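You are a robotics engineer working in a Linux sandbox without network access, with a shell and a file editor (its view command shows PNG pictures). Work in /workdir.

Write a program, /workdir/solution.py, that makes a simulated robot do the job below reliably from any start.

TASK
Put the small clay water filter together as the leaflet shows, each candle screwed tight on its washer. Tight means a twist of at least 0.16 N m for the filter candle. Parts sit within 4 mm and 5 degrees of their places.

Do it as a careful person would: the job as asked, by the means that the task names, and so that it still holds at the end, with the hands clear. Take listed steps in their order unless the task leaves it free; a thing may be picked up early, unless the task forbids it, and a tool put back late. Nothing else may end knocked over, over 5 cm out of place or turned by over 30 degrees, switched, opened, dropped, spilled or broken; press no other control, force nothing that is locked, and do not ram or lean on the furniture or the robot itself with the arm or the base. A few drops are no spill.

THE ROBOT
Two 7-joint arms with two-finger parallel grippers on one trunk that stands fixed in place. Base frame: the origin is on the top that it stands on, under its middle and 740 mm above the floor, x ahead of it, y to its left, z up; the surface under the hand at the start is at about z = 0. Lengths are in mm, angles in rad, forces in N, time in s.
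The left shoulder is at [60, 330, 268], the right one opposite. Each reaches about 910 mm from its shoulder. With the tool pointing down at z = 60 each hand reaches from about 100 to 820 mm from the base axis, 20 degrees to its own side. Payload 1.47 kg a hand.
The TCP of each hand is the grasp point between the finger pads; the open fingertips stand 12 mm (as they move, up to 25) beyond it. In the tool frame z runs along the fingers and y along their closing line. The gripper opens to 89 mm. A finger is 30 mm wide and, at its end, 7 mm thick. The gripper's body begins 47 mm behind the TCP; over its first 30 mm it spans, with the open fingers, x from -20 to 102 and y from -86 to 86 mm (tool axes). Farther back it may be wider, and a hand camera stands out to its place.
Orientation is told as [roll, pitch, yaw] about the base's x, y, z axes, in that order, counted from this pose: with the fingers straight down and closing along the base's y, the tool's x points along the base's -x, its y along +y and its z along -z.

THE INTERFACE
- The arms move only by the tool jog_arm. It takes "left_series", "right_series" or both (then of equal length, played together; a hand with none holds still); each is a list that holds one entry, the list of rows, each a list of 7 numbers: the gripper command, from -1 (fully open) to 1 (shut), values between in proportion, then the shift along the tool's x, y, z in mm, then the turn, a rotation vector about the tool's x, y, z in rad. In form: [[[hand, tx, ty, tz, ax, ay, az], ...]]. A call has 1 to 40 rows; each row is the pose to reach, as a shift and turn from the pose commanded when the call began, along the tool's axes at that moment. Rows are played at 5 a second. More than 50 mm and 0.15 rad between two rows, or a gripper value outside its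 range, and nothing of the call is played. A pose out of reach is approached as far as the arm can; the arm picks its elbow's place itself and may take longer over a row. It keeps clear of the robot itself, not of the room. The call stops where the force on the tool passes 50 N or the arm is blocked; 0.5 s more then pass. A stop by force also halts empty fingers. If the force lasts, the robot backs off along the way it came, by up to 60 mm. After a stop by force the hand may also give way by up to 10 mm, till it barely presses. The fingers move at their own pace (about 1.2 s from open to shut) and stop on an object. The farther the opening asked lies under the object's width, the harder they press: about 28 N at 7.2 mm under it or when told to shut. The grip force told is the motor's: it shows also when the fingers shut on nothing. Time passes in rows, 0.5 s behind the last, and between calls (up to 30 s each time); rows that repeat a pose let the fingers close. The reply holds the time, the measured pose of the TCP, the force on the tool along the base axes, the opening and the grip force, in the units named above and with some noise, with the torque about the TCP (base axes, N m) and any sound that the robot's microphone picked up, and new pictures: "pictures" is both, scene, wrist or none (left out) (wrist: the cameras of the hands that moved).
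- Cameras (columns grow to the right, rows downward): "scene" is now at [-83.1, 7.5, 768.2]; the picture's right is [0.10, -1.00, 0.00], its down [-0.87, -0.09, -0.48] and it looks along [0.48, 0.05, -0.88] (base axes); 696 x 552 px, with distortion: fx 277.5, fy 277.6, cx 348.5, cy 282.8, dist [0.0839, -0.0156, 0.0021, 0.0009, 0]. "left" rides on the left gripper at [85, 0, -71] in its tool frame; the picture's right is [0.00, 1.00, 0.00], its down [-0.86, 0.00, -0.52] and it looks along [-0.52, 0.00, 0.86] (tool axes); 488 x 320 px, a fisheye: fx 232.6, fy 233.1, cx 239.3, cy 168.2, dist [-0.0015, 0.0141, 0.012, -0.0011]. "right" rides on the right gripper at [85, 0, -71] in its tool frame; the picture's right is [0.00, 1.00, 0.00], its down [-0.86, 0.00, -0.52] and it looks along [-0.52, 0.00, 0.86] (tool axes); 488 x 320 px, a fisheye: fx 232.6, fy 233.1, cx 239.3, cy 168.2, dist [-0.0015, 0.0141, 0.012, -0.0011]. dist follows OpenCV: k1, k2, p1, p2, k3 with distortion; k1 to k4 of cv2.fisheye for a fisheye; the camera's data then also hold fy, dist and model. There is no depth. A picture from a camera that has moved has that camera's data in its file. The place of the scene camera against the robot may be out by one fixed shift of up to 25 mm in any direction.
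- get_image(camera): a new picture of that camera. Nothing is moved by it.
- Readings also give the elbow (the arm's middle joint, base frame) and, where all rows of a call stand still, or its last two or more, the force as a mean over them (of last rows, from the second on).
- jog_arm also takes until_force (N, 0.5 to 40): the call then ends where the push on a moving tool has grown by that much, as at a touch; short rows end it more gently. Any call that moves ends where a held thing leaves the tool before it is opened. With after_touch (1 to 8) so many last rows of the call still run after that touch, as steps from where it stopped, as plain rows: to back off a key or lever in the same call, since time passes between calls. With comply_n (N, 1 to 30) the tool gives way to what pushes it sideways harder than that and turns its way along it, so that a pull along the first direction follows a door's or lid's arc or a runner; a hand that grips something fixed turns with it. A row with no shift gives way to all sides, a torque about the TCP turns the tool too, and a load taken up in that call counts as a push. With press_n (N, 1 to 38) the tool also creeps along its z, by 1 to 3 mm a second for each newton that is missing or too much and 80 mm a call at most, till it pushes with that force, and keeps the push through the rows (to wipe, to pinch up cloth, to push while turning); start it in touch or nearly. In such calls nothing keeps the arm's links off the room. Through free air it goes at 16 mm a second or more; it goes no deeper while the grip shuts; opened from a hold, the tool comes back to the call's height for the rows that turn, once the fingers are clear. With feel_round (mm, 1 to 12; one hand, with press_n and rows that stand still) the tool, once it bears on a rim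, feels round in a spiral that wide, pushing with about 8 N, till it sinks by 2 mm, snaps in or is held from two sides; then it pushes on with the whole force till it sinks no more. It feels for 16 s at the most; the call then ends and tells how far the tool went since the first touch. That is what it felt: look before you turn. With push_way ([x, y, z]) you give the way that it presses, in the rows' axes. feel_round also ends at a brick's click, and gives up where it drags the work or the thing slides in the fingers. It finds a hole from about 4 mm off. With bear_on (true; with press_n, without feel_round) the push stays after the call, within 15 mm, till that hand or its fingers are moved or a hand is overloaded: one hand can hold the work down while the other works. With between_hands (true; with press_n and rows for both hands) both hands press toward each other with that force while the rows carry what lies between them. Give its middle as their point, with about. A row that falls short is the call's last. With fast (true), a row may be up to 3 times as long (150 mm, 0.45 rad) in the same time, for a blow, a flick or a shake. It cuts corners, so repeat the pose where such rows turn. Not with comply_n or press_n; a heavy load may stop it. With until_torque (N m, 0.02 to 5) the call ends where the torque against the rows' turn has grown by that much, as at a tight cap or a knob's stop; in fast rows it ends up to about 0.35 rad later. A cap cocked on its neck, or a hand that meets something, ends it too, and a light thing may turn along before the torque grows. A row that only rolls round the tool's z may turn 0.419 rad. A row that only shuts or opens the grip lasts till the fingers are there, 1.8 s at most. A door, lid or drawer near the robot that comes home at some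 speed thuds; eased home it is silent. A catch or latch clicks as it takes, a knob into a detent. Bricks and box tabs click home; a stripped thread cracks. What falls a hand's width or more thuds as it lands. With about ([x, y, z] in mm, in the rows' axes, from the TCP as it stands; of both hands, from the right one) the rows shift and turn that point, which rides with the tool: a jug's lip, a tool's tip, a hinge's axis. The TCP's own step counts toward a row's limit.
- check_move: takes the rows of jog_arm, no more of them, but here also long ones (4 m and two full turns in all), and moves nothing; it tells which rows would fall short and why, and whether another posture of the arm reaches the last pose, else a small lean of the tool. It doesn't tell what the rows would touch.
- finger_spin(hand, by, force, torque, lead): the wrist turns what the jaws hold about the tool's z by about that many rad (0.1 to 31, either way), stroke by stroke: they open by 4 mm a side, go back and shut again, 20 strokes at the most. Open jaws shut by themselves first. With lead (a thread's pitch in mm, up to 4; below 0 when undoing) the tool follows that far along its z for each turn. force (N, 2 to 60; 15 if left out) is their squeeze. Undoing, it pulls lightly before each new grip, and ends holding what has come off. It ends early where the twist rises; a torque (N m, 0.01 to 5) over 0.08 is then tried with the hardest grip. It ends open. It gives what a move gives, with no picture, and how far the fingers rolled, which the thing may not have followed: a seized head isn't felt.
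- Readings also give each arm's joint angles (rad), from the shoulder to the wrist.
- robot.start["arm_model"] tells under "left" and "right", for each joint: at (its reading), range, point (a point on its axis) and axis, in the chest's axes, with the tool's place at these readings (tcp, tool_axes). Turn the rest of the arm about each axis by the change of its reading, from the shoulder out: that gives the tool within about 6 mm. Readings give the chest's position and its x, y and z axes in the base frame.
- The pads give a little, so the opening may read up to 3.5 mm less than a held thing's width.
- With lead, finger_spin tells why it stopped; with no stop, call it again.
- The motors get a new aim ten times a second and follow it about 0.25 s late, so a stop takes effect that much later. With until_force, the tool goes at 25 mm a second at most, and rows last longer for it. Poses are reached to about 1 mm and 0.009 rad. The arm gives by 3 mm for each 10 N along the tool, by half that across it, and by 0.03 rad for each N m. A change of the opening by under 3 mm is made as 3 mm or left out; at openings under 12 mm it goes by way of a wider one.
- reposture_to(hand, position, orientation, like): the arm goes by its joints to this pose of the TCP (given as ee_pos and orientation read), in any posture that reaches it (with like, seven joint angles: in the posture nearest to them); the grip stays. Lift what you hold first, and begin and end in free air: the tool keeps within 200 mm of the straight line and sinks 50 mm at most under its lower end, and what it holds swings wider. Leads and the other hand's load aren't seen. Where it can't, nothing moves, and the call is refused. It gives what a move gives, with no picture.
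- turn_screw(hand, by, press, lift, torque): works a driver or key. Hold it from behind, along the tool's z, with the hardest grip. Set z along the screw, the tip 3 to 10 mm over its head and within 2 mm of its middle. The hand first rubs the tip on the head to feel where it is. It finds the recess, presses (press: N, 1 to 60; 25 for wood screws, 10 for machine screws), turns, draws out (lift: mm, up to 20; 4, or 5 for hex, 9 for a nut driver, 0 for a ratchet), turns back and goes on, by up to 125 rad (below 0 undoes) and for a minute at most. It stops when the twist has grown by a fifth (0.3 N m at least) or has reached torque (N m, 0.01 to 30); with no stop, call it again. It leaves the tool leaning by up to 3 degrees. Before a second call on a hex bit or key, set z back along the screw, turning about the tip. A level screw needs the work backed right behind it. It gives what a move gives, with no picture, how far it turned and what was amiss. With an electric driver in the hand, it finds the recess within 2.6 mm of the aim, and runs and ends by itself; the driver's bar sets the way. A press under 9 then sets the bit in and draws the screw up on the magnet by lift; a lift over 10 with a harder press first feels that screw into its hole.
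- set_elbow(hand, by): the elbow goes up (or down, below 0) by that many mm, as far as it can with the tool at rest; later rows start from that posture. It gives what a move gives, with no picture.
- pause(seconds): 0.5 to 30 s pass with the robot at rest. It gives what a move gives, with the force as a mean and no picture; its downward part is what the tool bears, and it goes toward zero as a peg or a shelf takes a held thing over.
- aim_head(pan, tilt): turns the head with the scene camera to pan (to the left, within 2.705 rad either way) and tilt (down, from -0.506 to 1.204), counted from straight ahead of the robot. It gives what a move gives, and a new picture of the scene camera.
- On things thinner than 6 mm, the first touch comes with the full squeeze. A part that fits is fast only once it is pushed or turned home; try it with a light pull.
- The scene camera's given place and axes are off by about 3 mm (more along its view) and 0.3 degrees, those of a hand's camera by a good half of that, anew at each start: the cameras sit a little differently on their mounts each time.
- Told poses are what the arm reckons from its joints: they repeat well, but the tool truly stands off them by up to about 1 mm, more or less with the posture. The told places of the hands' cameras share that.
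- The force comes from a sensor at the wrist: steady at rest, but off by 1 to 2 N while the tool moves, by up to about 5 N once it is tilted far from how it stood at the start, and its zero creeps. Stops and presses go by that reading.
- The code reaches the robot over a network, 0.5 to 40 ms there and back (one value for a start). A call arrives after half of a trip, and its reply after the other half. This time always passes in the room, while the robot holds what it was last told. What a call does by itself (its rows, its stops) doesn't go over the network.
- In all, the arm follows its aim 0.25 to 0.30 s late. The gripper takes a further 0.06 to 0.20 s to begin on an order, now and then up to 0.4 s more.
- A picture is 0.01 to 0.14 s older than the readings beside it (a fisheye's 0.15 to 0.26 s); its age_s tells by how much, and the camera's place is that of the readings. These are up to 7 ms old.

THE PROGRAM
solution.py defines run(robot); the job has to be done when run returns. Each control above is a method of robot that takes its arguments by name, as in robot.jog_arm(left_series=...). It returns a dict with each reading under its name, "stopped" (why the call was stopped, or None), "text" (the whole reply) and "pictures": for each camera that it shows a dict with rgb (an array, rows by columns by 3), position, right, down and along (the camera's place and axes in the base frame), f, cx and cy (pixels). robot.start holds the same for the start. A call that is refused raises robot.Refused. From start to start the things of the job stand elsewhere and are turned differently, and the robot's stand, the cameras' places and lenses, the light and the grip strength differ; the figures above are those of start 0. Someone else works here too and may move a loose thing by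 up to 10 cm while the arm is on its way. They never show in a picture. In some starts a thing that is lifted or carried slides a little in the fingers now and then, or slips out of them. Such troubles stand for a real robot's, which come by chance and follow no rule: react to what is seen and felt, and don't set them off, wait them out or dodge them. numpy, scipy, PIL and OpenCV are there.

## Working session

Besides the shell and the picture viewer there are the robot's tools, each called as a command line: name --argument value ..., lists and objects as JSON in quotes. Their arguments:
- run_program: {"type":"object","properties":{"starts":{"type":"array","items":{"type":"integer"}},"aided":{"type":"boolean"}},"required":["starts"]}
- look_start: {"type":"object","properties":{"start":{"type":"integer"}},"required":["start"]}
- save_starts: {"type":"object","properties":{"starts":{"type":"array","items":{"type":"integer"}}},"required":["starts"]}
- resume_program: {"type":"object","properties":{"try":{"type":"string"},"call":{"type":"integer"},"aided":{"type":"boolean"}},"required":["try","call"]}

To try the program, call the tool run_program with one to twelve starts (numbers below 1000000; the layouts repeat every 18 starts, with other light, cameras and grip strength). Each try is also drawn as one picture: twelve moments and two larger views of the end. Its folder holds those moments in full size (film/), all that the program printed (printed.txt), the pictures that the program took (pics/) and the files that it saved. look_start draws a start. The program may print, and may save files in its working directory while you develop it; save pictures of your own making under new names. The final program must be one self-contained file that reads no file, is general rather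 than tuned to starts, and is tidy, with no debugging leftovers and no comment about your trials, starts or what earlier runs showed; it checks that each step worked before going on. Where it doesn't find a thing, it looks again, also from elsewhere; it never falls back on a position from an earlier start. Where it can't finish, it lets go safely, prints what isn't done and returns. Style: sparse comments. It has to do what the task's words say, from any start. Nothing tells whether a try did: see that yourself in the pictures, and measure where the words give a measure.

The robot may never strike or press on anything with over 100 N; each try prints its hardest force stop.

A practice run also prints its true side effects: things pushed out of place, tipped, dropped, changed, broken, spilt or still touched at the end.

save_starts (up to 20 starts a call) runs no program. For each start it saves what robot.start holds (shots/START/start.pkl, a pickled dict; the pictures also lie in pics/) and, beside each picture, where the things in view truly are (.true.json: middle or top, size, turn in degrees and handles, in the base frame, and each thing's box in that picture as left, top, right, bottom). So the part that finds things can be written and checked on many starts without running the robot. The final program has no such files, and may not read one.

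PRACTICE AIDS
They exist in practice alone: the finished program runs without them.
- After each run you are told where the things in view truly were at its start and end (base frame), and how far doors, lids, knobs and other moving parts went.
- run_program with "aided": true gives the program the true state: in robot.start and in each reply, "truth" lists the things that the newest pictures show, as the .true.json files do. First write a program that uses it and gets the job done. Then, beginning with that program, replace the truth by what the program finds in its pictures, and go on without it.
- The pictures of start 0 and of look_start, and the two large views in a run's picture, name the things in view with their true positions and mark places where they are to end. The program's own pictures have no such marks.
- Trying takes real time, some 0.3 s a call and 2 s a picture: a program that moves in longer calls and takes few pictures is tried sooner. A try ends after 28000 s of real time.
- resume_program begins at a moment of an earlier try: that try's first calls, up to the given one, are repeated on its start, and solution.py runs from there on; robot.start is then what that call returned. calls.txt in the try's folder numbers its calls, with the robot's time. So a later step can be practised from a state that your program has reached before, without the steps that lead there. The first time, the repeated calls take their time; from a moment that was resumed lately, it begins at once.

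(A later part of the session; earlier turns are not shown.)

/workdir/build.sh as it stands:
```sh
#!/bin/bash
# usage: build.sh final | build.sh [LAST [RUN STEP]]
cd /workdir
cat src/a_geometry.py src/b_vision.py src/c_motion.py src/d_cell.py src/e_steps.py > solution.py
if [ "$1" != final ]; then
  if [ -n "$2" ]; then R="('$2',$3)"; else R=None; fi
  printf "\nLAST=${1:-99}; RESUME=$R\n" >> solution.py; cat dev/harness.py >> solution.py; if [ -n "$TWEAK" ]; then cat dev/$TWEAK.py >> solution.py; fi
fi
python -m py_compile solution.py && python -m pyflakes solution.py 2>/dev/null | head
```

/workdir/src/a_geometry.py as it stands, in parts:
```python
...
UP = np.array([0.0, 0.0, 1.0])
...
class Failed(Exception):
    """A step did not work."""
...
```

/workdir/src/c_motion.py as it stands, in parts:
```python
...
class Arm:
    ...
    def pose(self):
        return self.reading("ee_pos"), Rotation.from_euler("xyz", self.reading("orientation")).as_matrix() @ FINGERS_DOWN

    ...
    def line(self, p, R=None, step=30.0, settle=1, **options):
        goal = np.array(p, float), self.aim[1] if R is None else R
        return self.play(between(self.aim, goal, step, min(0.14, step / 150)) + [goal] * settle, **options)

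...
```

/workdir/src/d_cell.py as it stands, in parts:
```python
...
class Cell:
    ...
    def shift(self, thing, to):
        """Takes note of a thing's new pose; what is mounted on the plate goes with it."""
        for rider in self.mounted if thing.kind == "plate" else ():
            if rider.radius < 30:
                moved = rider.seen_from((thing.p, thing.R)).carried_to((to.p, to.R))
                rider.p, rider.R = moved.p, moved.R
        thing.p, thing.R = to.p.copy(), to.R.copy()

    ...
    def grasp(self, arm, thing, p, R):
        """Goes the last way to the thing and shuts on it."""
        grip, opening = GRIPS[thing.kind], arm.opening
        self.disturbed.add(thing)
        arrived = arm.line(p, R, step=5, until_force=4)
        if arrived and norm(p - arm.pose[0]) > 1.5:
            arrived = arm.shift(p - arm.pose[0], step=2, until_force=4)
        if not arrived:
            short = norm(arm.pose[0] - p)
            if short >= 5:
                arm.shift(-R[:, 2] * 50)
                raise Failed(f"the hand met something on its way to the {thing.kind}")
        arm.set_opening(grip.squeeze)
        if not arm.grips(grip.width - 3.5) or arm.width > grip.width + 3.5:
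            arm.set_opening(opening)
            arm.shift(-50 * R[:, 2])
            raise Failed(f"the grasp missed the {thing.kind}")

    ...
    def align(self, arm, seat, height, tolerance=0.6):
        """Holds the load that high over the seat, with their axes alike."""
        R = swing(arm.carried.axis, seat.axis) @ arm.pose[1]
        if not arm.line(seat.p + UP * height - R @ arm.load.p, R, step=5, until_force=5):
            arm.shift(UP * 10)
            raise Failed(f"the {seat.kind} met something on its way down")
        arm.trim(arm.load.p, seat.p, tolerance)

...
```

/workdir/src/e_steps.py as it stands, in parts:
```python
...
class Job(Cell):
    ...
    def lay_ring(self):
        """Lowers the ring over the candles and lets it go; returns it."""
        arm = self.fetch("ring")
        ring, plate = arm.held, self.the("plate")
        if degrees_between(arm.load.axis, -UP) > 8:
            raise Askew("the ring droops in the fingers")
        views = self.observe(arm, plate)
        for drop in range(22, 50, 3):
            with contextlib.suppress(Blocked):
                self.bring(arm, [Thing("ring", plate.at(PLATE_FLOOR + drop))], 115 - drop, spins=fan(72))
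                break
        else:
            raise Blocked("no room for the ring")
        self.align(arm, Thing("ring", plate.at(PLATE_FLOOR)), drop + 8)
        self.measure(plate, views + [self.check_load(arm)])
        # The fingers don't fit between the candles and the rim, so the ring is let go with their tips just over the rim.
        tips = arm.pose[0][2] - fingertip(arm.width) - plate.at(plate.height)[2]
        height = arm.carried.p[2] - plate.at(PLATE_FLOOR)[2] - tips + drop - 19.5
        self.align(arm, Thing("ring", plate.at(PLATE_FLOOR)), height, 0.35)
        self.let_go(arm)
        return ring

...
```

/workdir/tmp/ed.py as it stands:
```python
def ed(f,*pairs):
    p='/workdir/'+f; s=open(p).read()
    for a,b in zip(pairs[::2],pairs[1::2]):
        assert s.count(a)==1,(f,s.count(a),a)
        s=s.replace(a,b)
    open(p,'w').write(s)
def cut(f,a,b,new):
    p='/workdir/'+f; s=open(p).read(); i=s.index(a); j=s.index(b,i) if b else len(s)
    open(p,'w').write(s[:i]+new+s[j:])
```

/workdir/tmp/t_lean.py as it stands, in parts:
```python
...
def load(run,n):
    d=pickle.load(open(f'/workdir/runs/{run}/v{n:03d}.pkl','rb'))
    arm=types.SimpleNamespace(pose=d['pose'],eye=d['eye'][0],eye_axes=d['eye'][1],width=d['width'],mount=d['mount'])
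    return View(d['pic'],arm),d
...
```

```bash
cd /workdir && python - <<'E'
import sys
sys.path.insert(0,'tmp')
from ed import ed
ed('src/d_cell.py','''        if not arm.line(seat.p + UP * height - R @ arm.load.p, R, step=5, until_force=5):
            arm.shift(UP * 10)''','''        p = seat.p + UP * height - R @ arm.load.p
        if not arm.line(p, R, step=5, until_force=5) and norm(arm.pose[0] - p) > 2:
            arm.shift(UP * 10)''')
ed('src/e_steps.py','drop - 19.5','drop - 18.5')
ed('src/d_cell.py','''        if not arrived:
            short = norm(arm.pose[0] - p)
            if short >= 5:
                arm.shift(-R[:, 2] * 50)
                raise Failed(f"the hand met something on its way to the {thing.kind}")
''','''        if not arrived and norm(arm.pose[0] - p) >= 5:
            arm.shift(-R[:, 2] * 50)
            raise Failed(f"the hand met something on its way to the {thing.kind}")
''')
E
./build.sh final; cat src/a_geometry.py
```

```text
"""Assembles the clay water filter: plate, washers, candles, sealing ring, upper pot, lid."""
import collections
import contextlib
import functools
import heapq
import itertools

import cv2
import numpy as np
from numpy.linalg import norm
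from scipy.spatial.transform import Rotation

UP = np.array([0.0, 0.0, 1.0])
FINGERS_DOWN = np.diag([-1.0, 1.0, -1.0])
HANDS = ("left", "right")
FULL_OPEN = 88.9
BOARD_TOP = 12.0
STUD_CIRCLE, STUD_TOP, PLATE_FLOOR, STUD_ENTRY = 42.3, 29.0, 12.0, 6.5
STUD_LENGTH = STUD_TOP - PLATE_FLOOR
TAP_HEIGHT, LID_SPIGOT, PLATE_LEAD = 74.0, 8.0, 0.6


class Failed(Exception):
    """A step did not work."""


class Blocked(Failed):
    """There is no room for the hand."""


class Askew(Failed):
    """A thing lies badly in the hand."""


class Lost(Failed):
    """A thing isn't near where it was."""

    def __init__(self, thing):
        super().__init__(f"the {thing.kind} isn't where it was")
        self.thing = thing


# ---------------------------------------------------------------- geometry

def unit(v):
    v = np.asarray(v, float)
    return v / (norm(v, axis=-1, keepdims=True) + 1e-12)


def turn(rotvec):
    return Rotation.from_rotvec(rotvec).as_matrix()


def rotvec(R):
    return Rotation.from_matrix(R).as_rotvec()


def wrap(angle, period=2 * np.pi):
    return (angle + period / 2) % period - period / 2


def heading(angle):
    angle = np.asarray(angle, float)
    return np.stack([np.cos(angle), np.sin(angle), np.zeros_like(angle)], -1)


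def bearing(v):
    return np.arctan2(v[..., 1], v[..., 0])


def flat(v):
    return np.asarray(v, float) * [1, 1, 0]


def degrees_between(a, b):
    return np.degrees(np.arccos(np.clip(np.sum(unit(a) * unit(b), -1), -1, 1)))


def swing(a, b):
    """The least rotation that takes direction a to direction b."""
    normal = np.cross(a, b)
    if norm(normal) < 1e-9:
        normal = np.cross(a, [0.6, 0.8, 0.1])
    return turn(unit(normal) * np.radians(degrees_between(a, b)))


def down(yaw):
    return turn(UP * yaw) @ FINGERS_DOWN


def fan(count):
    return np.arange(count) * 2 * np.pi / count


def between(a, b, step=20.0, angle=0.1):
    """Evenly spaced poses after pose a, up to and including pose b."""
    spin = rotvec(a[1].T @ b[1])
    n = max(1, int(np.ceil(max(norm(b[0] - a[0]) / step, norm(spin) / angle) - 1e-6)))
    return [(a[0] + (b[0] - a[0]) * k / n, a[1] @ turn(spin * k / n)) for k in range(1, n + 1)]


def box_gap(*outside):
    """Signed distance to a box, from the signed distances to its slabs."""
    outside = np.stack(np.broadcast_arrays(*outside))
    return norm(np.maximum(outside, 0), axis=0) + np.minimum(outside.max(0), 0)


# ---------------------------------------------------------------- things

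STUDS = heading(fan(3)) * STUD_CIRCLE + UP * STUD_TOP

# Bodies of revolution: (colour, [(height, inner radius, outer radius), ...]) for each section.
SHAPES = {
    "lower pot": [("clay", [(0, 60, 70), (18, 66, 77), (50, 76, 87.5), (112, 75, 87.5), (130, 69, 81.5), (144, 67.5, 80)])],
    "upper pot": [("clay", [(0, 72.5, 77.5), (13, 72.5, 78.5), (42, 77, 85), (88, 78, 86), (117, 73.7, 81.2)])],
    "lid": [("clay", [(0, 0, 70), (9, 0, 70)]), ("clay", [(9, 0, 84), (12.3, 0, 84), (24, 0, 20)]),
            ("clay", [(24, 0, 14), (46, 0, 15.5)])],
    "plate": [("white", [(0, 0, 64), (12, 0, 64)]), ("white", [(8, 0, 80), (12, 0, 80)]),
              ("white", [(8, 80.2, 83.8), (30, 80.2, 83.8)])],
    "ring": [("black", [(0, 68.3, 79.3), (4.5, 68.3, 79.3)])],
    "washer": [("red", [(0, 7.3, 17.8), (4, 7.3, 17.8)])],
    "candle": [("blue", [(0, 0, 22.5), (15, 0, 22.5)]), ("white", [(15, 0, 22), (84, 0, 22), (90.5, 0, 16)])],
}


class Thing:
    """A part; p is the middle of its underside and R's third column its axis."""

    def __init__(self, kind, p, R=np.eye(3)):
        self.kind, self.p, self.R = kind, np.array(p, float), np.array(R, float)
        self.sections = [(colour, np.array(rows, float)) for colour, rows in SHAPES[kind]]
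        self.height = max(rows[-1, 0] for _, rows in self.sections)
        self.radius = max(rows[:, 2].max() for _, rows in self.sections)

    @property
    def axis(self):
        return self.R[:, 2]

    @property
    def tilt(self):
        return degrees_between(self.axis, UP)

    @property
    def middle(self):
        return self.at(self.height / 2)

    def at(self, height):
        return self.p + self.axis * height

    def copy(self):
        return Thing(self.kind, self.p, self.R)

    def part(self, colour):
        part = self.copy()
        part.sections = [section for section in self.sections if section[0] == colour]
        return part

    def seen_from(self, pose):
        return Thing(self.kind, pose[1].T @ (self.p - pose[0]), pose[1].T @ self.R)

    def carried_to(self, pose):
        return Thing(self.kind, pose[0] + pose[1] @ self.p, pose[1] @ self.R)

    @property
    def studs(self):
        return self.p + STUDS @ self.R.T

    def gap(self, points):
        local = (points - self.p) @ self.R
        r, h = np.hypot(local[..., 0], local[..., 1]), local[..., 2]
        gaps = []
        for _, rows in self.sections:
            levels, inner, outer = rows.T
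            side = r - np.interp(h, levels, outer)
            if inner.any():
                side = np.maximum(side, np.interp(h, levels, inner) - r)
            gaps.append(box_gap(side, np.maximum(levels[0] - h, h - levels[-1])))
        return np.min(gaps, 0)

    def skin(self):
        """Points on the outside."""
        around = heading(fan(16 if self.radius > 30 else 8))
        rings = [around * r + UP * h for _, rows in self.sections for h, _, r in rows]
        return np.vstack(rings + [around * self.radius + UP * self.height / 2]) @ self.R.T + self.p

    def faces(self):
        """Points in the midst of the outward faces, and their normals."""
        around, points, normals = heading(fan(24)), [], []
        for _, rows in self.sections:
            corners = np.vstack([rows[0, [1, 0]], rows[:, [2, 0]], rows[-1, [1, 0]]])
            for (r, h), (dr, dh) in zip(corners, np.diff(corners, axis=0)):
                points.append(around * (r + dr / 2) + UP * (h + dh / 2))
                normals.append(unit(around * dh - UP * dr))
        return np.vstack(points) @ self.R.T + self.p, np.vstack(normals) @ self.R.T


class Balls:
    """An obstacle made of spheres."""

    def __init__(self, centres, radii):
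        self.centres = np.array(centres, float)
        self.radii = np.broadcast_to(radii, len(self.centres))

    def gap(self, points):
        square = (points ** 2).sum(-1)[..., None] - 2 * points @ self.centres.T + (self.centres ** 2).sum(-1)
        return (np.sqrt(np.maximum(square, 0)) - self.radii).min(-1)


class Board:
    """The blue board on the table."""
    HALF = np.array([440.0, 165.0])

    def __init__(self, centre, yaw):
        self.centre, self.axes = flat(centre), heading([yaw, yaw + np.pi / 2])

    def point(self, along, across):
        return self.centre + along * self.axes[0] + across * self.axes[1] + UP * BOARD_TOP

    def inset(self, points):
        return (self.HALF - np.abs((points - self.centre) @ self.axes.T)).min(-1)

    def level(self, point):
        return BOARD_TOP if self.inset(point) > 0 else 0.0

    def gap(self, points):
        z = points[..., 2]
        return np.minimum(z, box_gap(-self.inset(points), z - BOARD_TOP))


class Leaflet:
    """The leaflet on its easel; p is under the middle of its top edge and it faces along yaw."""
    HALF_WIDTH, HEIGHT, FRONT, BACK = 210.0, 265.0, 153.0, 45.0

    def __init__(self, p, yaw):
        self.p, self.yaw, self.axes = flat(p), yaw, heading([yaw, yaw + np.pi / 2])

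    def gap(self, points):
        ahead, side = np.moveaxis((points - self.p) @ self.axes.T, -1, 0)
        above = points[..., 2] - self.HEIGHT
        face = (ahead * self.HEIGHT + above * self.FRONT) / np.hypot(self.HEIGHT, self.FRONT)
        back = (above * self.BACK - ahead * self.HEIGHT) / np.hypot(self.HEIGHT, self.BACK)
        tent = np.where(above > 0, np.hypot(ahead, above), np.maximum(face, back))
        return box_gap(tent, np.abs(side) - self.HALF_WIDTH)


HEAD_POST = Balls([(-10, 0, z) for z in range(30, 800, 50)], 58)


def clearance(spheres, obstacles):
    """The least gap for each set of spheres; spheres is (centres[..., n, 3], radii[n])."""
    centres, radii = spheres
    return np.min([(o.gap(centres) - radii).min(-1) for o in obstacles], 0)


# ---------------------------------------------------------------- the robot's body

def fingertip(width):
    """How far the fingertips stand beyond the TCP."""
    return float(np.interp(width, [0, 20, 35, 44, 60, 75, FULL_OPEN], [24.5, 25, 24.3, 23.4, 20.8, 17, 12]))


def hand_spheres(width):
    tip, half = fingertip(width), width / 2
    link = np.array([half + 26 - 35, tip - 60.7 + 91])
    knuckle = link * 0.75 + np.array([link[1], -link[0]]) * 0.39
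    rows = [(88, 0, -81, 21), (68, 0, -106, 12), (48, 0, -120, 12), (0, 44, -169, 13)]
    for side in (-1, 1):
        rows += [(0, side * 14, -135, 37), (0, side * 22, -100, 32), (0, side * 10, -67, 21), (0, side * 30, -67, 21)]
        rows += [(x, side * 38, -58, 12) for x in (-10, 10)] + [(-43, side * 7, z, 15) for z in (-97, -115)]
        for back, thick in ((3.5, 7), (12, 7), (22, 10), (32, 12)):
            rows += [(x, side * (half + thick / 2), tip - back, thick / 2) for x in (thick / 2 - 15, 0, 15 - thick / 2)]
        for x in (-5, 5):
            rows += [(x, side * (half + 26), tip - 60.7, 10), (x, side * (half + 11), tip - 46, 9),
                     (x, side * (35 + knuckle[0]), knuckle[1] - 91, 10)]
    rows = np.array(rows, float)
    return rows[:, :3], rows[:, 3]


def finger_spheres(width):
    centres, radii = hand_spheres(width)
    return centres[radii < 12], radii[radii < 12]


def placed(spheres, p, R):
    """Spheres given in the tool frame, at one pose or at many."""
    return spheres[0] @ np.swapaxes(R, -1, -2) + p[..., None, :], spheres[1]


class Chain:
    """Kinematics of one arm, for many postures at once."""

    def __init__(self, start, hand):
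        model, chest = start["arm_model"][hand], np.array(start["chest axes"]).T
        origin = np.array(start["chest position"])
        self.point = np.array(model["point"]) @ chest.T + origin
        self.axis = unit(np.array(model["axis"]) @ chest.T)
        self.cross = np.array([np.cross(np.eye(3), a) for a in self.axis])
        self.tcp = chest @ np.array(model["tcp"]) + origin
        self.tool = Rotation.from_matrix(chest @ np.array(model["tool_axes"]).T).as_matrix()
        self.zero = np.array(model["at"])
        self.low, self.high = np.array(model["range"]).T
        self.shoulder = self.point[0]
        self.pedestal = Balls([flat(self.shoulder) + UP * z for z in range(30, 300, 50)], 75)

    def forward(self, q):
        """TCP positions, tool axes, joint points and joint axes."""
        q = np.atleast_2d(q)
        R, shift = np.tile(np.eye(3), (len(q), 1, 1)), np.zeros((len(q), 3))
        points, axes = np.empty((2, len(q), 7, 3))
        for i, K in enumerate(self.cross):
            points[:, i], axes[:, i] = R @ self.point[i] + shift, R @ self.axis[i]
            angle = (q[:, i] - self.zero[i])[:, None, None]
            R = R @ (np.eye(3) + np.sin(angle) * K + (1 - np.cos(angle)) * K @ K)
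            shift = points[:, i] - R @ self.point[i]
        return R @ self.tcp + shift, R @ self.tool, points, axes

    def solve(self, p, R, q, fixed_swivel=False, steps=40):
        """Joint angles that reach the poses from q by least motion, and which of them do."""
        q = np.array(np.atleast_2d(q), float)
        for _ in range(steps):
            tcp, tool, points, axes = self.forward(q)
            error = np.hstack([(p - tcp) / 300, rotvec(R @ tool.transpose(0, 2, 1))])
            reached = np.abs(error).max(1) < 1e-3
            if reached.all():
                break
            J = np.concatenate([np.cross(axes, tcp[:, None] - points) / 300, axes], 2)
            if fixed_swivel:
                J[:, 2] = 0
            normal = J.transpose(0, 2, 1) @ J + 2e-4 * np.eye(6)
            step = (J @ np.linalg.solve(normal, error[..., None]))[..., 0]
            q += step * np.minimum(1, 0.4 / (np.abs(step).max(1, keepdims=True) + 1e-9))
        return q, reached

    def allowed(self, q, margin=0.1):
        return ((q > self.low + margin) & (q < self.high - margin)).all(-1) & (q[..., 3] > 0.6) & (q[..., 3] < 3.0)

    def postures(self, p, R, swivels=(0.0,)):
        """Postures for the poses, with the third joint at each of the swivels: (index of the pose, joint angles)."""
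        p, R = np.atleast_2d(p), np.reshape(R, (-1, 3, 3))
        wrists = [(0, 1.3), (1.5, 1.3), (-1.5, 1.3), (3.0, -1.0)] if (R[:, 2, 2] > -0.8).any() else [(0, 1.3)]
        seeds = [(-0.6 * swivel, 0.3, swivel, 1.6, *wrist, 0) for swivel in swivels for wrist in wrists]
        index, q = np.tile(np.arange(len(p)), len(seeds)), np.repeat(seeds, len(p), 0)
        q[:, 0] += self.axis[0, 2] * bearing(p - 200 * R[:, :, 2] - self.shoulder)[index]
        tool, _, axes = self.forward(q)[1:]
        q[:, 6] = np.sum(rotvec(R[index] @ tool.transpose(0, 2, 1)) * axes[:, 6], 1)
        q, reached = self.solve(p[index], R[index], q, fixed_swivel=True)
        q[:, [4, 6]] = wrap(q[:, [4, 6]])
        good = reached & self.allowed(q)
        return index[good], q[good]

    def link_spheres(self, q):
        _, tool, points, axes = self.forward(q)
        shoulder, upper, elbow, wrist, flange = (points[:, i] for i in (1, 2, 3, 4, 6))
        forearm = axes[:, 4] * np.sign(np.sum(axes[:, 4] * (wrist - elbow), 1))[:, None]
        housing = shoulder + axes[:, 1] * 78 * self.axis[0, 2]
        rows = [(housing + (upper - shoulder) * k, 46) for k in (0, 0.1, 0.2, 0.3, 0.45)]
        rows += [(shoulder + (upper - shoulder) * k, 44) for k in (0.25, 0.35, 0.45, 0.6, 0.8, 1)]
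        rows += [(elbow + axes[:, 3] * d, 56) for d in (-35, 35)]
        rows += [(wrist - forearm * d, 52) for d in (60, 120, 180, 240, 290)]
        rows += [(wrist + axes[:, 5] * d, 48) for d in (-30, 30)]
        rows += [(flange - tool[:, :, 2] * d, 44) for d in (20, 60, 100)]
        return np.stack([c for c, _ in rows], 1), np.array([r for _, r in rows], float)
```

```bash
cd /workdir && cat src/b_vision.py
```

```text
# ---------------------------------------------------------------- vision

def ramp(x, low, high):
    return np.clip((x - low) / (high - low), 0, 1)


def sample(image, uv):
    points = np.ascontiguousarray(uv, np.float32).reshape(-1, 2)
    points = np.vstack([points, np.zeros((-len(points) % 1024 or 1024, 2), np.float32)]).reshape(-1, 1024, 2)
    values = cv2.remap(image, points, None, cv2.INTER_LINEAR, borderValue=0)
    return values.ravel()[:uv.size // 2].reshape(uv.shape[:-1])


def camera_pose(picture):
    axes = np.array([picture["right"], picture["down"], picture["along"]], float).T
    return np.array(picture["position"], float), Rotation.from_matrix(axes).as_matrix()


class View:
    """A picture with its camera, its colour classes and the parts of it that the hand hides."""

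    def __init__(self, picture, arm=None):
        self.arm, self.pose = arm, arm.pose if arm else camera_pose(picture)
        self.focal = np.array([picture["f"], picture.get("fy", picture["f"])])
        self.centre = np.array([picture["cx"], picture["cy"]])
        self.lens, self.fisheye = np.array(picture["dist"], float), picture.get("model") == "fisheye"
        self.rgb = rgb = self.balanced(np.asarray(picture["rgb"], np.float32))
        r, g, b = cv2.split(rgb)
        least, most = rgb.min(2), rgb.max(2)
        bright = np.clip(np.percentile(least, 97), 170, 250)
        red, grey = ramp((r - g) / (r + 15), 0.25, 0.42), ramp(least / (most + 1), 0.65, 0.8)
        self.member = {
            "clay": red, "red": red, "blue": ramp((b - g) / (b + 25), 0.2, 0.3),
            "board": ramp((g - r) / (g + 15), 0.1, 0.18) * ramp((b - g) / (b + 25), 0.3, 0.22),
            "white": ramp(cv2.blur(least, (3, 3)) / bright, 0.6, 0.8) * grey,
            "black": ramp(most / bright, 0.4, 0.27) * (1 - red)}
        self.shaded = {**self.member, "white": 0.6 * self.member["white"] + 0.4 * grey * ramp(least / bright, 0.1, 0.25)}
        r, g, b = cv2.split(22 * np.sqrt(rgb + 4))
        self.contrast = {"clay": r - g, "red": r - 2 * g + b, "blue": b - 1.2 * g + 0.2 * r,
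                         "white": 1.4 * least - 0.4 * most, "black": -most}
        self.open = np.zeros(r.shape, np.float32)
        self.open[2:-2, 2:-2] = 1
        if arm:
            self.hide_hand()

    @staticmethod
    def balanced(rgb):
        grey = rgb[(rgb.min(2) > 0.72 * rgb.max(2)) & (rgb.min(2) > 60) & (rgb.max(2) < 240)]
        if len(grey) < 2000:
            return rgb
        return rgb / np.median(grey / grey.mean(1, keepdims=True), 0)

    def hide_hand(self):
        rows, columns = np.indices(self.open.shape)
        self.open[np.hypot(columns - self.centre[0], rows - self.centre[1]) > 245] = 0
        eye = self.camera()[0]
        for centre, radius in zip(*placed(finger_spheres(self.arm.width), *self.pose)):
            ring = centre + (radius + 1.5) * heading(fan(10)) @ swing(UP, unit(centre - eye)).T
            cv2.fillConvexPoly(self.open, self.project(ring).round().astype(np.int32), 0)
        self.open[-15:] = 0

    def camera(self, mount=None):
        """Place and axes, corrected by the error of the mount (a shift and a turn in the tool frame)."""
        if not self.arm:
            return self.pose
        mount, (p, R) = self.arm.mount if mount is None else mount, self.pose
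        return p + R @ (self.arm.eye + mount[:3]), R @ turn(mount[3:]) @ self.arm.eye_axes

    def project(self, points, mount=None):
        eye, axes = self.camera(mount)
        local = (points - eye) @ axes
        k = self.lens
        if self.fisheye:
            off = np.hypot(local[..., 0], local[..., 1]) + 1e-9
            angle = np.arctan2(off, local[..., 2])
            bent = angle * np.polyval([*k[::-1], 1], np.minimum(angle, 1.3) ** 2)
            return local[..., :2] * (bent / off)[..., None] * self.focal + self.centre
        x, y = np.moveaxis(np.clip(local[..., :2] / np.maximum(local[..., 2:], 1), -1.6, 1.6), -1, 0)
        r2 = x * x + y * y
        gain = 1 + r2 * (k[0] + r2 * (k[1] + r2 * k[4]))
        return np.stack([x * gain + 2 * k[2] * x * y + k[3] * (r2 + 2 * x * x),
                         y * gain + k[2] * (r2 + 2 * y * y) + 2 * k[3] * x * y], -1) * self.focal + self.centre


def evidence(views, colour, points):
    """How much of the colour the views show at the points, and how many views see them."""
    total = count = 0
    for view in views:
        uv = view.project(points)
        seen = sample(view.open, uv)
        if colour not in ("clay", "red"):
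            seen = seen * (1 - 0.8 * sample(view.member["clay"], uv))
        total, count = total + seen * sample(view.member[colour], uv), count + seen
    return total / (count + 0.05), count


def in_sight(eye, points, occluders):
    ways, far = unit(eye - points), norm(eye - points, axis=-1)
    run, free = np.full(far.shape, 2.0), np.ones(far.shape, bool)
    for _ in range(22 if occluders else 0):
        gap = np.min([o.gap(points + ways * np.minimum(run, far)[..., None]) for o in occluders], 0)
        free &= gap > 0
        run += np.maximum(gap, 2.5)
    return free


def outline(thing, eye):
    """Points where the thing's sections end as seen from the eye: (colour, points, outward ways), in its own frame."""
    eye = (eye - thing.p) @ thing.R
    out, parts = heading(fan(int(20 + 1.2 * thing.radius))), []
    for colour, rows in thing.sections:
        corners = np.vstack([rows[:, [2, 0]], rows[::-1][:, [1, 0]]])
        sides = np.roll(corners, -1, 0) - corners
        normals = unit(sides[:, ::-1] * [1, -1])
        points, ways = [], []
        for (r, h), side, normal, before in zip(corners, sides, normals, np.roll(normals, 1, 0)):
            if r == 0:
                continue
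            ring = out * r + UP * h
            a, b = (out * n[0] + UP * n[1] for n in (before, normal))
            face_a, face_b = (np.sum(n * (eye - ring), 1) for n in (a, b))
            edge = face_a * face_b < 0
            if before[0] * normal[1] > before[1] * normal[0]:
                points.append(ring[edge])
                ways.append(unit(a * np.abs(face_b)[:, None] + b * np.abs(face_a)[:, None])[edge])
            grazing = (r * normal[0] + (h - eye[2]) * normal[1]) / (np.hypot(*eye[:2]) * normal[0] + 1e-9)
            if normal[0] > 0.1 and abs(grazing) < 1:
                k = np.arange(2, norm(side), 4)[:, None] / norm(side)
                for radial in heading(bearing(eye) + np.array([-1, 1]) * np.arccos(grazing)):
                    points.append(radial * (r + k * side[0]) + UP * (h + k * side[1]))
                    ways.append(np.tile(radial * normal[0] + UP * normal[1], (len(k), 1)))
        parts.append((colour, np.vstack(points), np.vstack(ways)))
    return parts


def edges(thing, view, reach, occluders):
    """The thing's outline points that should show in the view, with the colour edge nearest to each."""
    eye, found = view.camera()[0], []
    reach = max(reach, np.ceil(330 / norm(eye - thing.middle)))
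    steps = np.arange(-reach, reach + 0.1, 0.5)
    for colour, local, ways in outline(thing, eye):
        points, ways = local @ thing.R.T + thing.p, ways @ thing.R.T
        uv = view.project(points)
        normals = unit(view.project(points + 0.3 * ways) - uv)

        def along(image, shift):
            return sample(image, uv[:, None] + normals[:, None] * (steps + shift)[:, None])

        inside, outside = along(view.shaded[colour], -2), along(view.shaded[colour], 2.5)
        drop = along(view.contrast[colour], -1) - along(view.contrast[colour], 1)
        fit = drop * ramp(inside - outside, 0.0, 0.4) * (1 - 0.4 * (steps / reach) ** 2)
        rows, best = np.arange(len(uv)), np.clip(fit.argmax(1), 1, len(steps) - 2)
        window = np.abs(steps - steps[best, None]) <= 1.01
        weight = np.maximum(drop - 0.5 * drop[rows, best, None], 0) * window + 1e-6 * window
        offset = (weight * steps).sum(1) / weight.sum(1)
        keep = (along(view.open, 0)[:, len(steps) // 2] > 0.99) & (along(view.open, 0)[rows, best] > 0.99)
        beside = points + ways * 1.5
        keep &= (outside.min(1) < 0.7) & in_sight(eye, beside, [thing] + occluders)
        keep &= in_sight(2 * beside - eye, beside, [thing.part(colour)])
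        found.append(np.column_stack([local, uv + normals * offset[:, None], normals, ramp(fit[rows, best], 12, 40)])[keep])
    return np.vstack(found)


def descend(residuals, x, weights, scale):
    """Gauss-Newton; the first residuals have the weights and are outliers well beyond the scale."""
    for _ in range(5):
        r = residuals(x)
        w = np.ones(len(r))
        w[:len(weights)] = weights / (1 + (r[:len(weights)] / scale) ** 2)
        J = np.stack([residuals(x + e) - r for e in np.eye(len(x)) * 1e-3], 1) * 1e3
        J = np.vstack([J * w[:, None], 0.03 * np.eye(len(x))])
        x = x - np.linalg.lstsq(J, np.r_[r * w, np.zeros(len(x))], rcond=None)[0]
    return x


def fit(thing, views, prior, occluders=(), reaches=(9, 5, 3, 2), marks=(), calibrate=False, within=np.inf):
    """Moves the thing onto its edges in the views and returns the share of its outline that then lies on one.

    prior(thing) gives residuals for what is known of its pose; marks are (view, point of the thing, pixel).
    With calibrate, the mount error of the views' camera is fitted too. Only edges within that radius count."""
    sight_lines = np.vstack([np.linspace(thing.middle, view.camera()[0], 16) for view in views])
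    occluders = [o for o in occluders if o is not thing and o.gap(sight_lines).min() < thing.radius + thing.height / 2 + 20]
    arm, scale = views[0].arm, np.array([1, 1, 1, 100, 100, 100])
    for reach in reaches:
        matches = [m[norm(m[:, :2], axis=1) < within] for m in (edges(thing, view, reach, occluders) for view in views)]
        strength = np.concatenate([m[:, 7] for m in matches])
        if strength.sum() < 8:
            return 0.0
        weights = np.concatenate([m[:, 7] * np.sqrt(40 / (20 + len(m))) for m in matches])
        middle, axes = thing.middle, thing.R

        def residuals(x):
            thing.R = axes @ turn(x[3:6] / 100)
            thing.p = middle + x[:3] - thing.axis * thing.height / 2
            mount = x[7:] / scale if calibrate else None
            rows = [np.sum((v.project(m[:, :3] @ thing.R.T + thing.p, mount) - m[:, 3:5]) * m[:, 5:7], 1) + x[6]
                    for v, m in zip(views, matches)]
            rows += [3 * (v.project(thing.p + thing.R @ point, mount) - uv) for v, point, uv in marks]
            rows += [prior(thing), [x[5] * (0.01 if marks else 1000), x[6] / 0.15]]
            return np.concatenate(rows + ([x[7:] / [2, 2, 2, 0.3, 0.3, 0.3]] if calibrate else []))

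        x = descend(residuals, np.r_[np.zeros(7), arm.mount * scale if calibrate else []], weights, 0.3 + 0.35 * reach)
        misses = residuals(x)[:len(weights)]
        if calibrate:
            arm.mount = x[7:] / scale
    slack = [np.full(len(m), max(0.65 * reaches[-1], 220 / norm(v.camera()[0] - thing.middle))) for v, m in zip(views, matches)]
    hits = (np.abs(misses) < np.concatenate(slack)) & (strength > 0.3)
    by_view = np.split(hits, np.cumsum([len(m) for m in matches])[:-1])
    return float(min([hits.sum() / (len(hits) + 6)] + [part.mean() + 0.25 for part in by_view if len(part) > 20]))


def near(expected, across, height, tilt):
    """A prior: the thing has about the expected place, height and slope (mm, mm, degrees)."""
    middle, axis = expected.middle, expected.axis.copy()
    slope = np.radians([tilt, tilt, 500] if abs(axis[2]) > 0.7 else [500, 500, tilt])
    return lambda thing: np.r_[(thing.middle - middle) / [across, across, height], (thing.axis - axis) / slope]


def roughly_at(expected, height, tilt):
    """A looser prior: the slope of a candle, or of a thing that leans, is less sure."""
    return near(expected, 30, height, tilt + (2 if expected.kind == "candle" else expected.tilt / 5))


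def visible(view, points, occluders):
    return (sample(view.open, view.project(points)) > 0.99) & in_sight(view.camera()[0], points, occluders)


def stud_spots(plate, view, studs, occluders):
    """A map of small dark spots in the plane of the studs' tops, 4 cells to the mm; None where no stud shows."""
    if not visible(view, plate.studs[studs] + UP, occluders).any():
        return None
    line = np.arange(-240, 241) / 4
    cells = np.stack([*np.meshgrid(line, line), np.full((len(line), len(line)), STUD_TOP)], -1)
    uv = view.project(cells @ plate.R.T + plate.p)
    dark = np.where(sample(view.open, uv) > 0.99, sample(view.contrast["black"], uv), -255).astype(np.float32)
    core = cv2.GaussianBlur(dark, None, 4)
    halo = np.zeros((41, 41), np.uint8)
    cv2.circle(halo, (20, 20), 19, 1)
    return core - cv2.dilate(core, halo)


def fit_plate(plate, views, prior, occluders=(), studs=(0, 1, 2), calibrate=False):
    """Fits the plate, and its turn by the dark bores of the given studs; returns the quality and the studs seen."""
    studs, occluders = list(studs), [o for o in occluders if o is not plate]
    quality = fit(plate, views, prior, occluders, calibrate=calibrate)
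    maps = [(view, stud_spots(plate, view, studs, occluders)) for view in views if studs and quality > 0.4]
    maps = [(view, spots) for view, spots in maps if spots is not None]
    if not maps:
        return quality, []
    turns = np.radians(np.arange(-60, 60))
    cells = 240 + 4 * STUD_CIRCLE * heading(turns[:, None] + fan(3)[studs])[..., :2]
    found = sum(np.maximum(sample(cv2.dilate(spots, np.ones((9, 9))), cells), 0).sum(1) for _, spots in maps).argmax()
    marks, seen = [], set()
    for (view, spots), (stud, cell) in itertools.product(maps, zip(studs, cells[found].round().astype(int))):
        patch = spots[cell[1] - 16:cell[1] + 17, cell[0] - 16:cell[0] + 17]
        if patch.max() > 15:
            moments = cv2.moments(np.maximum(patch - 0.5 * patch.max(), 0))
            spot = (cell - 256 + np.array([moments["m10"], moments["m01"]]) / moments["m00"]) / 4
            marks.append((view, STUDS[stud], view.project(plate.p + plate.R @ [*spot, STUD_TOP])))
            seen.add(stud)
    if marks:
        plate.R = plate.R @ turn(UP * turns[found])
        quality = fit(plate, views, prior, occluders, (3, 2), marks, calibrate)
    return quality, sorted(seen)


# Circles that should (or, with a negative weight, should not) show a colour: (colour, height, radius, weight).
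PATTERNS = {
    "lower pot": [("clay", 142, 74, 0.7), ("clay", 80, 82, 0.3), ("clay", 142, 105, -0.6)],
    "upper pot": [("clay", 115, 77, 0.7), ("clay", 60, 82, 0.3), ("clay", 115, 105, -0.6)],
    "lid": [("clay", 12, 74, 0.5), ("clay", 20, 35, 0.5), ("clay", 12, 98, -0.6)],
    "plate": [("white", 28, 77, 0.5), ("white", 12, 25, 0.5), ("white", 28, 97, -0.6)],
    "ring": [("black", 4, 74, 1.0), ("black", 4, 58, -0.4), ("black", 4, 90, -0.4)],
    "washer": [("red", 3, 12.7, 1.0), ("red", 3, 26, -0.8), ("red", 3, 1, -0.3)],
    "candle": [("blue", 7, 14, 0.4), ("white", 30, 14, 0.2), ("white", 55, 14, 0.2), ("white", 78, 14, 0.2),
               ("white", 55, 36, -0.2)],
}


def grid(centre, radius, step):
    line = np.arange(-radius, radius + 1, step)
    cells = np.stack([*np.meshgrid(line, line), np.zeros((len(line), len(line)))], -1).reshape(-1, 3)
    return cells[norm(cells, axis=1) <= radius] + flat(centre)


def peaks(points, scores, apart, count):
    scores, best = np.array(scores), []
    while len(best) < count and len(scores) and scores.max() > 0.35:
        best.append(scores.argmax())
        scores[norm(points - points[best[-1]], axis=1) < apart] = 0
    return best


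def guesses(kind, views, sites, slopes):
    """Likely poses of such a thing resting on one of the sites (a grid for each level), best first."""
    model, pattern = Thing(kind, np.zeros(3)), PATTERNS[kind]
    around = heading(fan(16 if model.radius > 30 else 8))
    stances = [(model.radius * np.sin(slope), turn(fan(12 if slope else 1)[:, None] * UP) @ turn([slope, 0, 0]),
                pattern[0][0], np.array([pattern[0][2], 0, pattern[0][1]])) for slope in slopes]
    if kind == "candle":
        stances = [(0.0, [np.eye(3)], "white", UP * 78), (model.height, [FINGERS_DOWN], "blue", UP * 7),
                   (model.radius, [swing(UP, way) for way in heading(fan(24))], "blue", UP * 7)]
    things, scores = [], []
    for cells, (rise, turns, telltale, anchor) in itertools.product(sites, stances):
        spots = cells + UP * (rise + (turns[0] @ anchor)[2])
        spots = spots[evidence(views, telltale, spots)[0] > 0.45]
        for R in turns if len(spots) else []:
            p = spots - R @ anchor
            score = sum(weight * evidence(views, colour, p[:, None] + (around * r + UP * h) @ R.T)[0].mean(1)
                        for colour, h, r, weight in pattern)
            for i in peaks(p, score, 0.8 * model.radius, 12):
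                things.append(Thing(kind, p[i], R))
                scores.append(score[i])
    return [(scores[i], things[i]) for i in peaks(np.array([t.middle for t in things]), scores, 0.5 * model.radius, 80)]


def overlap(thing, other, depth=9.0):
    if isinstance(other, Thing):
        alike = other.kind == thing.kind or min(thing.radius, other.radius) > 30
        if alike and norm(thing.middle - other.middle) < min(60, 1.2 * thing.radius) or thing.gap(other.skin()).min() < -depth:
            return True
    return other.gap(np.vstack([thing.skin(), thing.middle])).min() < -depth


def likeness(thing, views, occluders):
    """The share of the thing's surface in sight that has its colour, for the colour that fares worst."""
    shares = []
    for colour in {colour for colour, _ in thing.sections}:
        right = count = 0
        for view in views:
            eye, (points, normals) = view.camera()[0], thing.part(colour).faces()
            seen = (np.sum(unit(eye - points) * normals, 1) > 0.3) & visible(view, points + normals, occluders + [thing])
            lit = seen * np.clip(0.3 + 1.5 * normals[:, 2], 0.2, 1)
            right, count = right + lit @ ramp(sample(view.shaded[colour], view.project(points)), 0, 0.8), count + lit.sum()
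        shares.append((right + 1.5) / (count + 2))
    return min(shares)


def detect(kind, count, views, sites, known, vacant=(), slopes=(0.0,)):
    """Up to so many such things that fit the views and aren't among the known; at vacant places they must fit well."""
    found, doubtful, tries = [], [], 0
    for score, thing in guesses(kind, views, sites, slopes):
        if len(found) == count or tries == 4 * count + 3:
            break
        others = [o for o in known + found if o.gap(thing.middle) < 260]
        if any(overlap(thing, o, 15) for o in others):
            continue
        close = sorted(views, key=lambda v: norm(v.camera()[0] - thing.middle))
        close = [v for v in close if visible(v, thing.skin(), others).mean() > 0.35][:3]
        if not close:
            continue
        tries += 1
        quality = fit(thing, close, roughly_at(thing, 3, 2), others, (12, 7, 4, 3))
        quality *= ramp(likeness(thing, close, others), 0.2, 0.6) * ramp(score, -0.2, 0.65)
        if quality > 0.45 and not any(overlap(thing, o) for o in others):
            found += [thing] * bool(quality > 0.72)
            doubtful += [(quality, thing)] * all(norm(thing.middle - spot) > 30 for spot in vacant)
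    for _, thing in sorted(doubtful, key=lambda pair: -pair[0]):
        if len(found) < count and not any(overlap(thing, o) for o in found):
            found.append(thing)
    return found


def find_tap(pot, views, bearings=fan(180)):
    """The way that the lower pot's tap points, from its blue handle; None if it doesn't show."""
    ways = heading(bearings)
    spots = pot.p + np.array([ways * r + UP * TAP_HEIGHT for r in (120, 130, 140, 148)])
    shown = evidence(views, "blue", spots)[0].mean(0)
    best = (shown + np.roll(shown, 1) + np.roll(shown, -1)).argmax()
    close = degrees_between(ways, ways[best]) < 9
    return unit(shown[close] @ ways[close]) if shown[best] > 0.6 else None


def find_board(views):
    line = np.arange(-900, 1100, 4.0)
    cells = np.stack([*np.meshgrid(line, line), np.full((len(line), len(line)), BOARD_TOP)], -1)
    blue = (evidence(views, "board", cells)[0] > 0.55).astype(np.uint8)
    blue = cv2.morphologyEx(blue, cv2.MORPH_OPEN, np.ones((3, 3), np.uint8))
    count, labels, stats, _ = cv2.connectedComponentsWithStats(cv2.dilate(blue, np.ones((9, 9), np.uint8)))
    if count < 2:
        return None
    points = cells[(labels == 1 + stats[1:, cv2.CC_STAT_AREA].argmax()) & (blue > 0)][:, :2]
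    centre, size, angle = cv2.minAreaRect(points.astype(np.float32))
    if max(size) < 500:
        return None
    return Board([*centre, 0], np.radians(angle + (0 if size[0] > size[1] else 90)))


def find_leaflet(views, board):
    """The leaflet beside the board, from its bright face and the step in brightness round it."""
    slope = np.array([Leaflet.FRONT, 0, -Leaflet.HEIGHT])

    def on_face(poses, spots):
        across, lower = np.transpose(spots)
        yaw = poses[:, 2:]
        return (flat(poses)[:, None] + heading(yaw + np.pi / 2) * across[:, None] * Leaflet.HALF_WIDTH
                + heading(yaw) * lower[:, None] * slope[0] + UP * (Leaflet.HEIGHT + lower[:, None] * slope[2]))

    def border(inset):
        k, side = np.linspace(0.1, 0.9, 6), 1 - inset / Leaflet.HALF_WIDTH
        ends = inset / norm(slope), 1 - inset / norm(slope)
        return [(2 * x - 1, end) for x in k for end in ends] + [(s * side, x) for x in k for s in (-1, 1)]

    def step(poses, width):
        total = 0
        for view in views:
            inner, outer = (view.project(on_face(poses, border(d))) for d in (width, -width))
            seen = sample(view.open, inner) * sample(view.open, outer)
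            white = view.member["white"]
            total = total + (seen * (sample(white, inner) - sample(white, outer))).sum(1)
        return total

    poses = np.array([[*board.point(u, side * v)[:2], bearing(-side * board.axes[1]) + yaw] for side in (-1, 1)
                      for u in range(-600, 601, 20) for v in range(260, 520, 15) for yaw in (-0.3, -0.15, 0, 0.15, 0.3)])
    face, count = evidence(views, "white", on_face(poses, list(itertools.product((-0.85, 0, 0.85), (0.4, 0.95)))))
    poses = poses[(face.mean(1) > 0.5) & (count.mean(1) > 1)]
    if not len(poses):
        return None
    for width in (16, 10, 6, 4):
        best = poses[step(poses, width).argmax()]
        poses = best + np.array(list(itertools.product(range(-3, 4), repeat=3))) * [1, 1, 1 / 200] * width / 3
    return Leaflet(best, best[2]) if step(best[None], 6)[0] > 8 else None
```

```bash
cd /workdir && cp -r src src_bak_058 && cp solution.py tmp/final_058.py && python -m pyflakes solution.py; grep -n "open(\|truth\|pickle\|harness" solution.py; tail -5 solution.py; wc solution.py
```

```text
            print(f"Stopped: {failure}. Not done: {', '.join(name for name, _ in steps[done:])}.")
            break
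    else:
        print("The filter is put together.")
    job.withdraw()
  2202  13367 108850 solution.py
python3.13: No module named pyflakes
```

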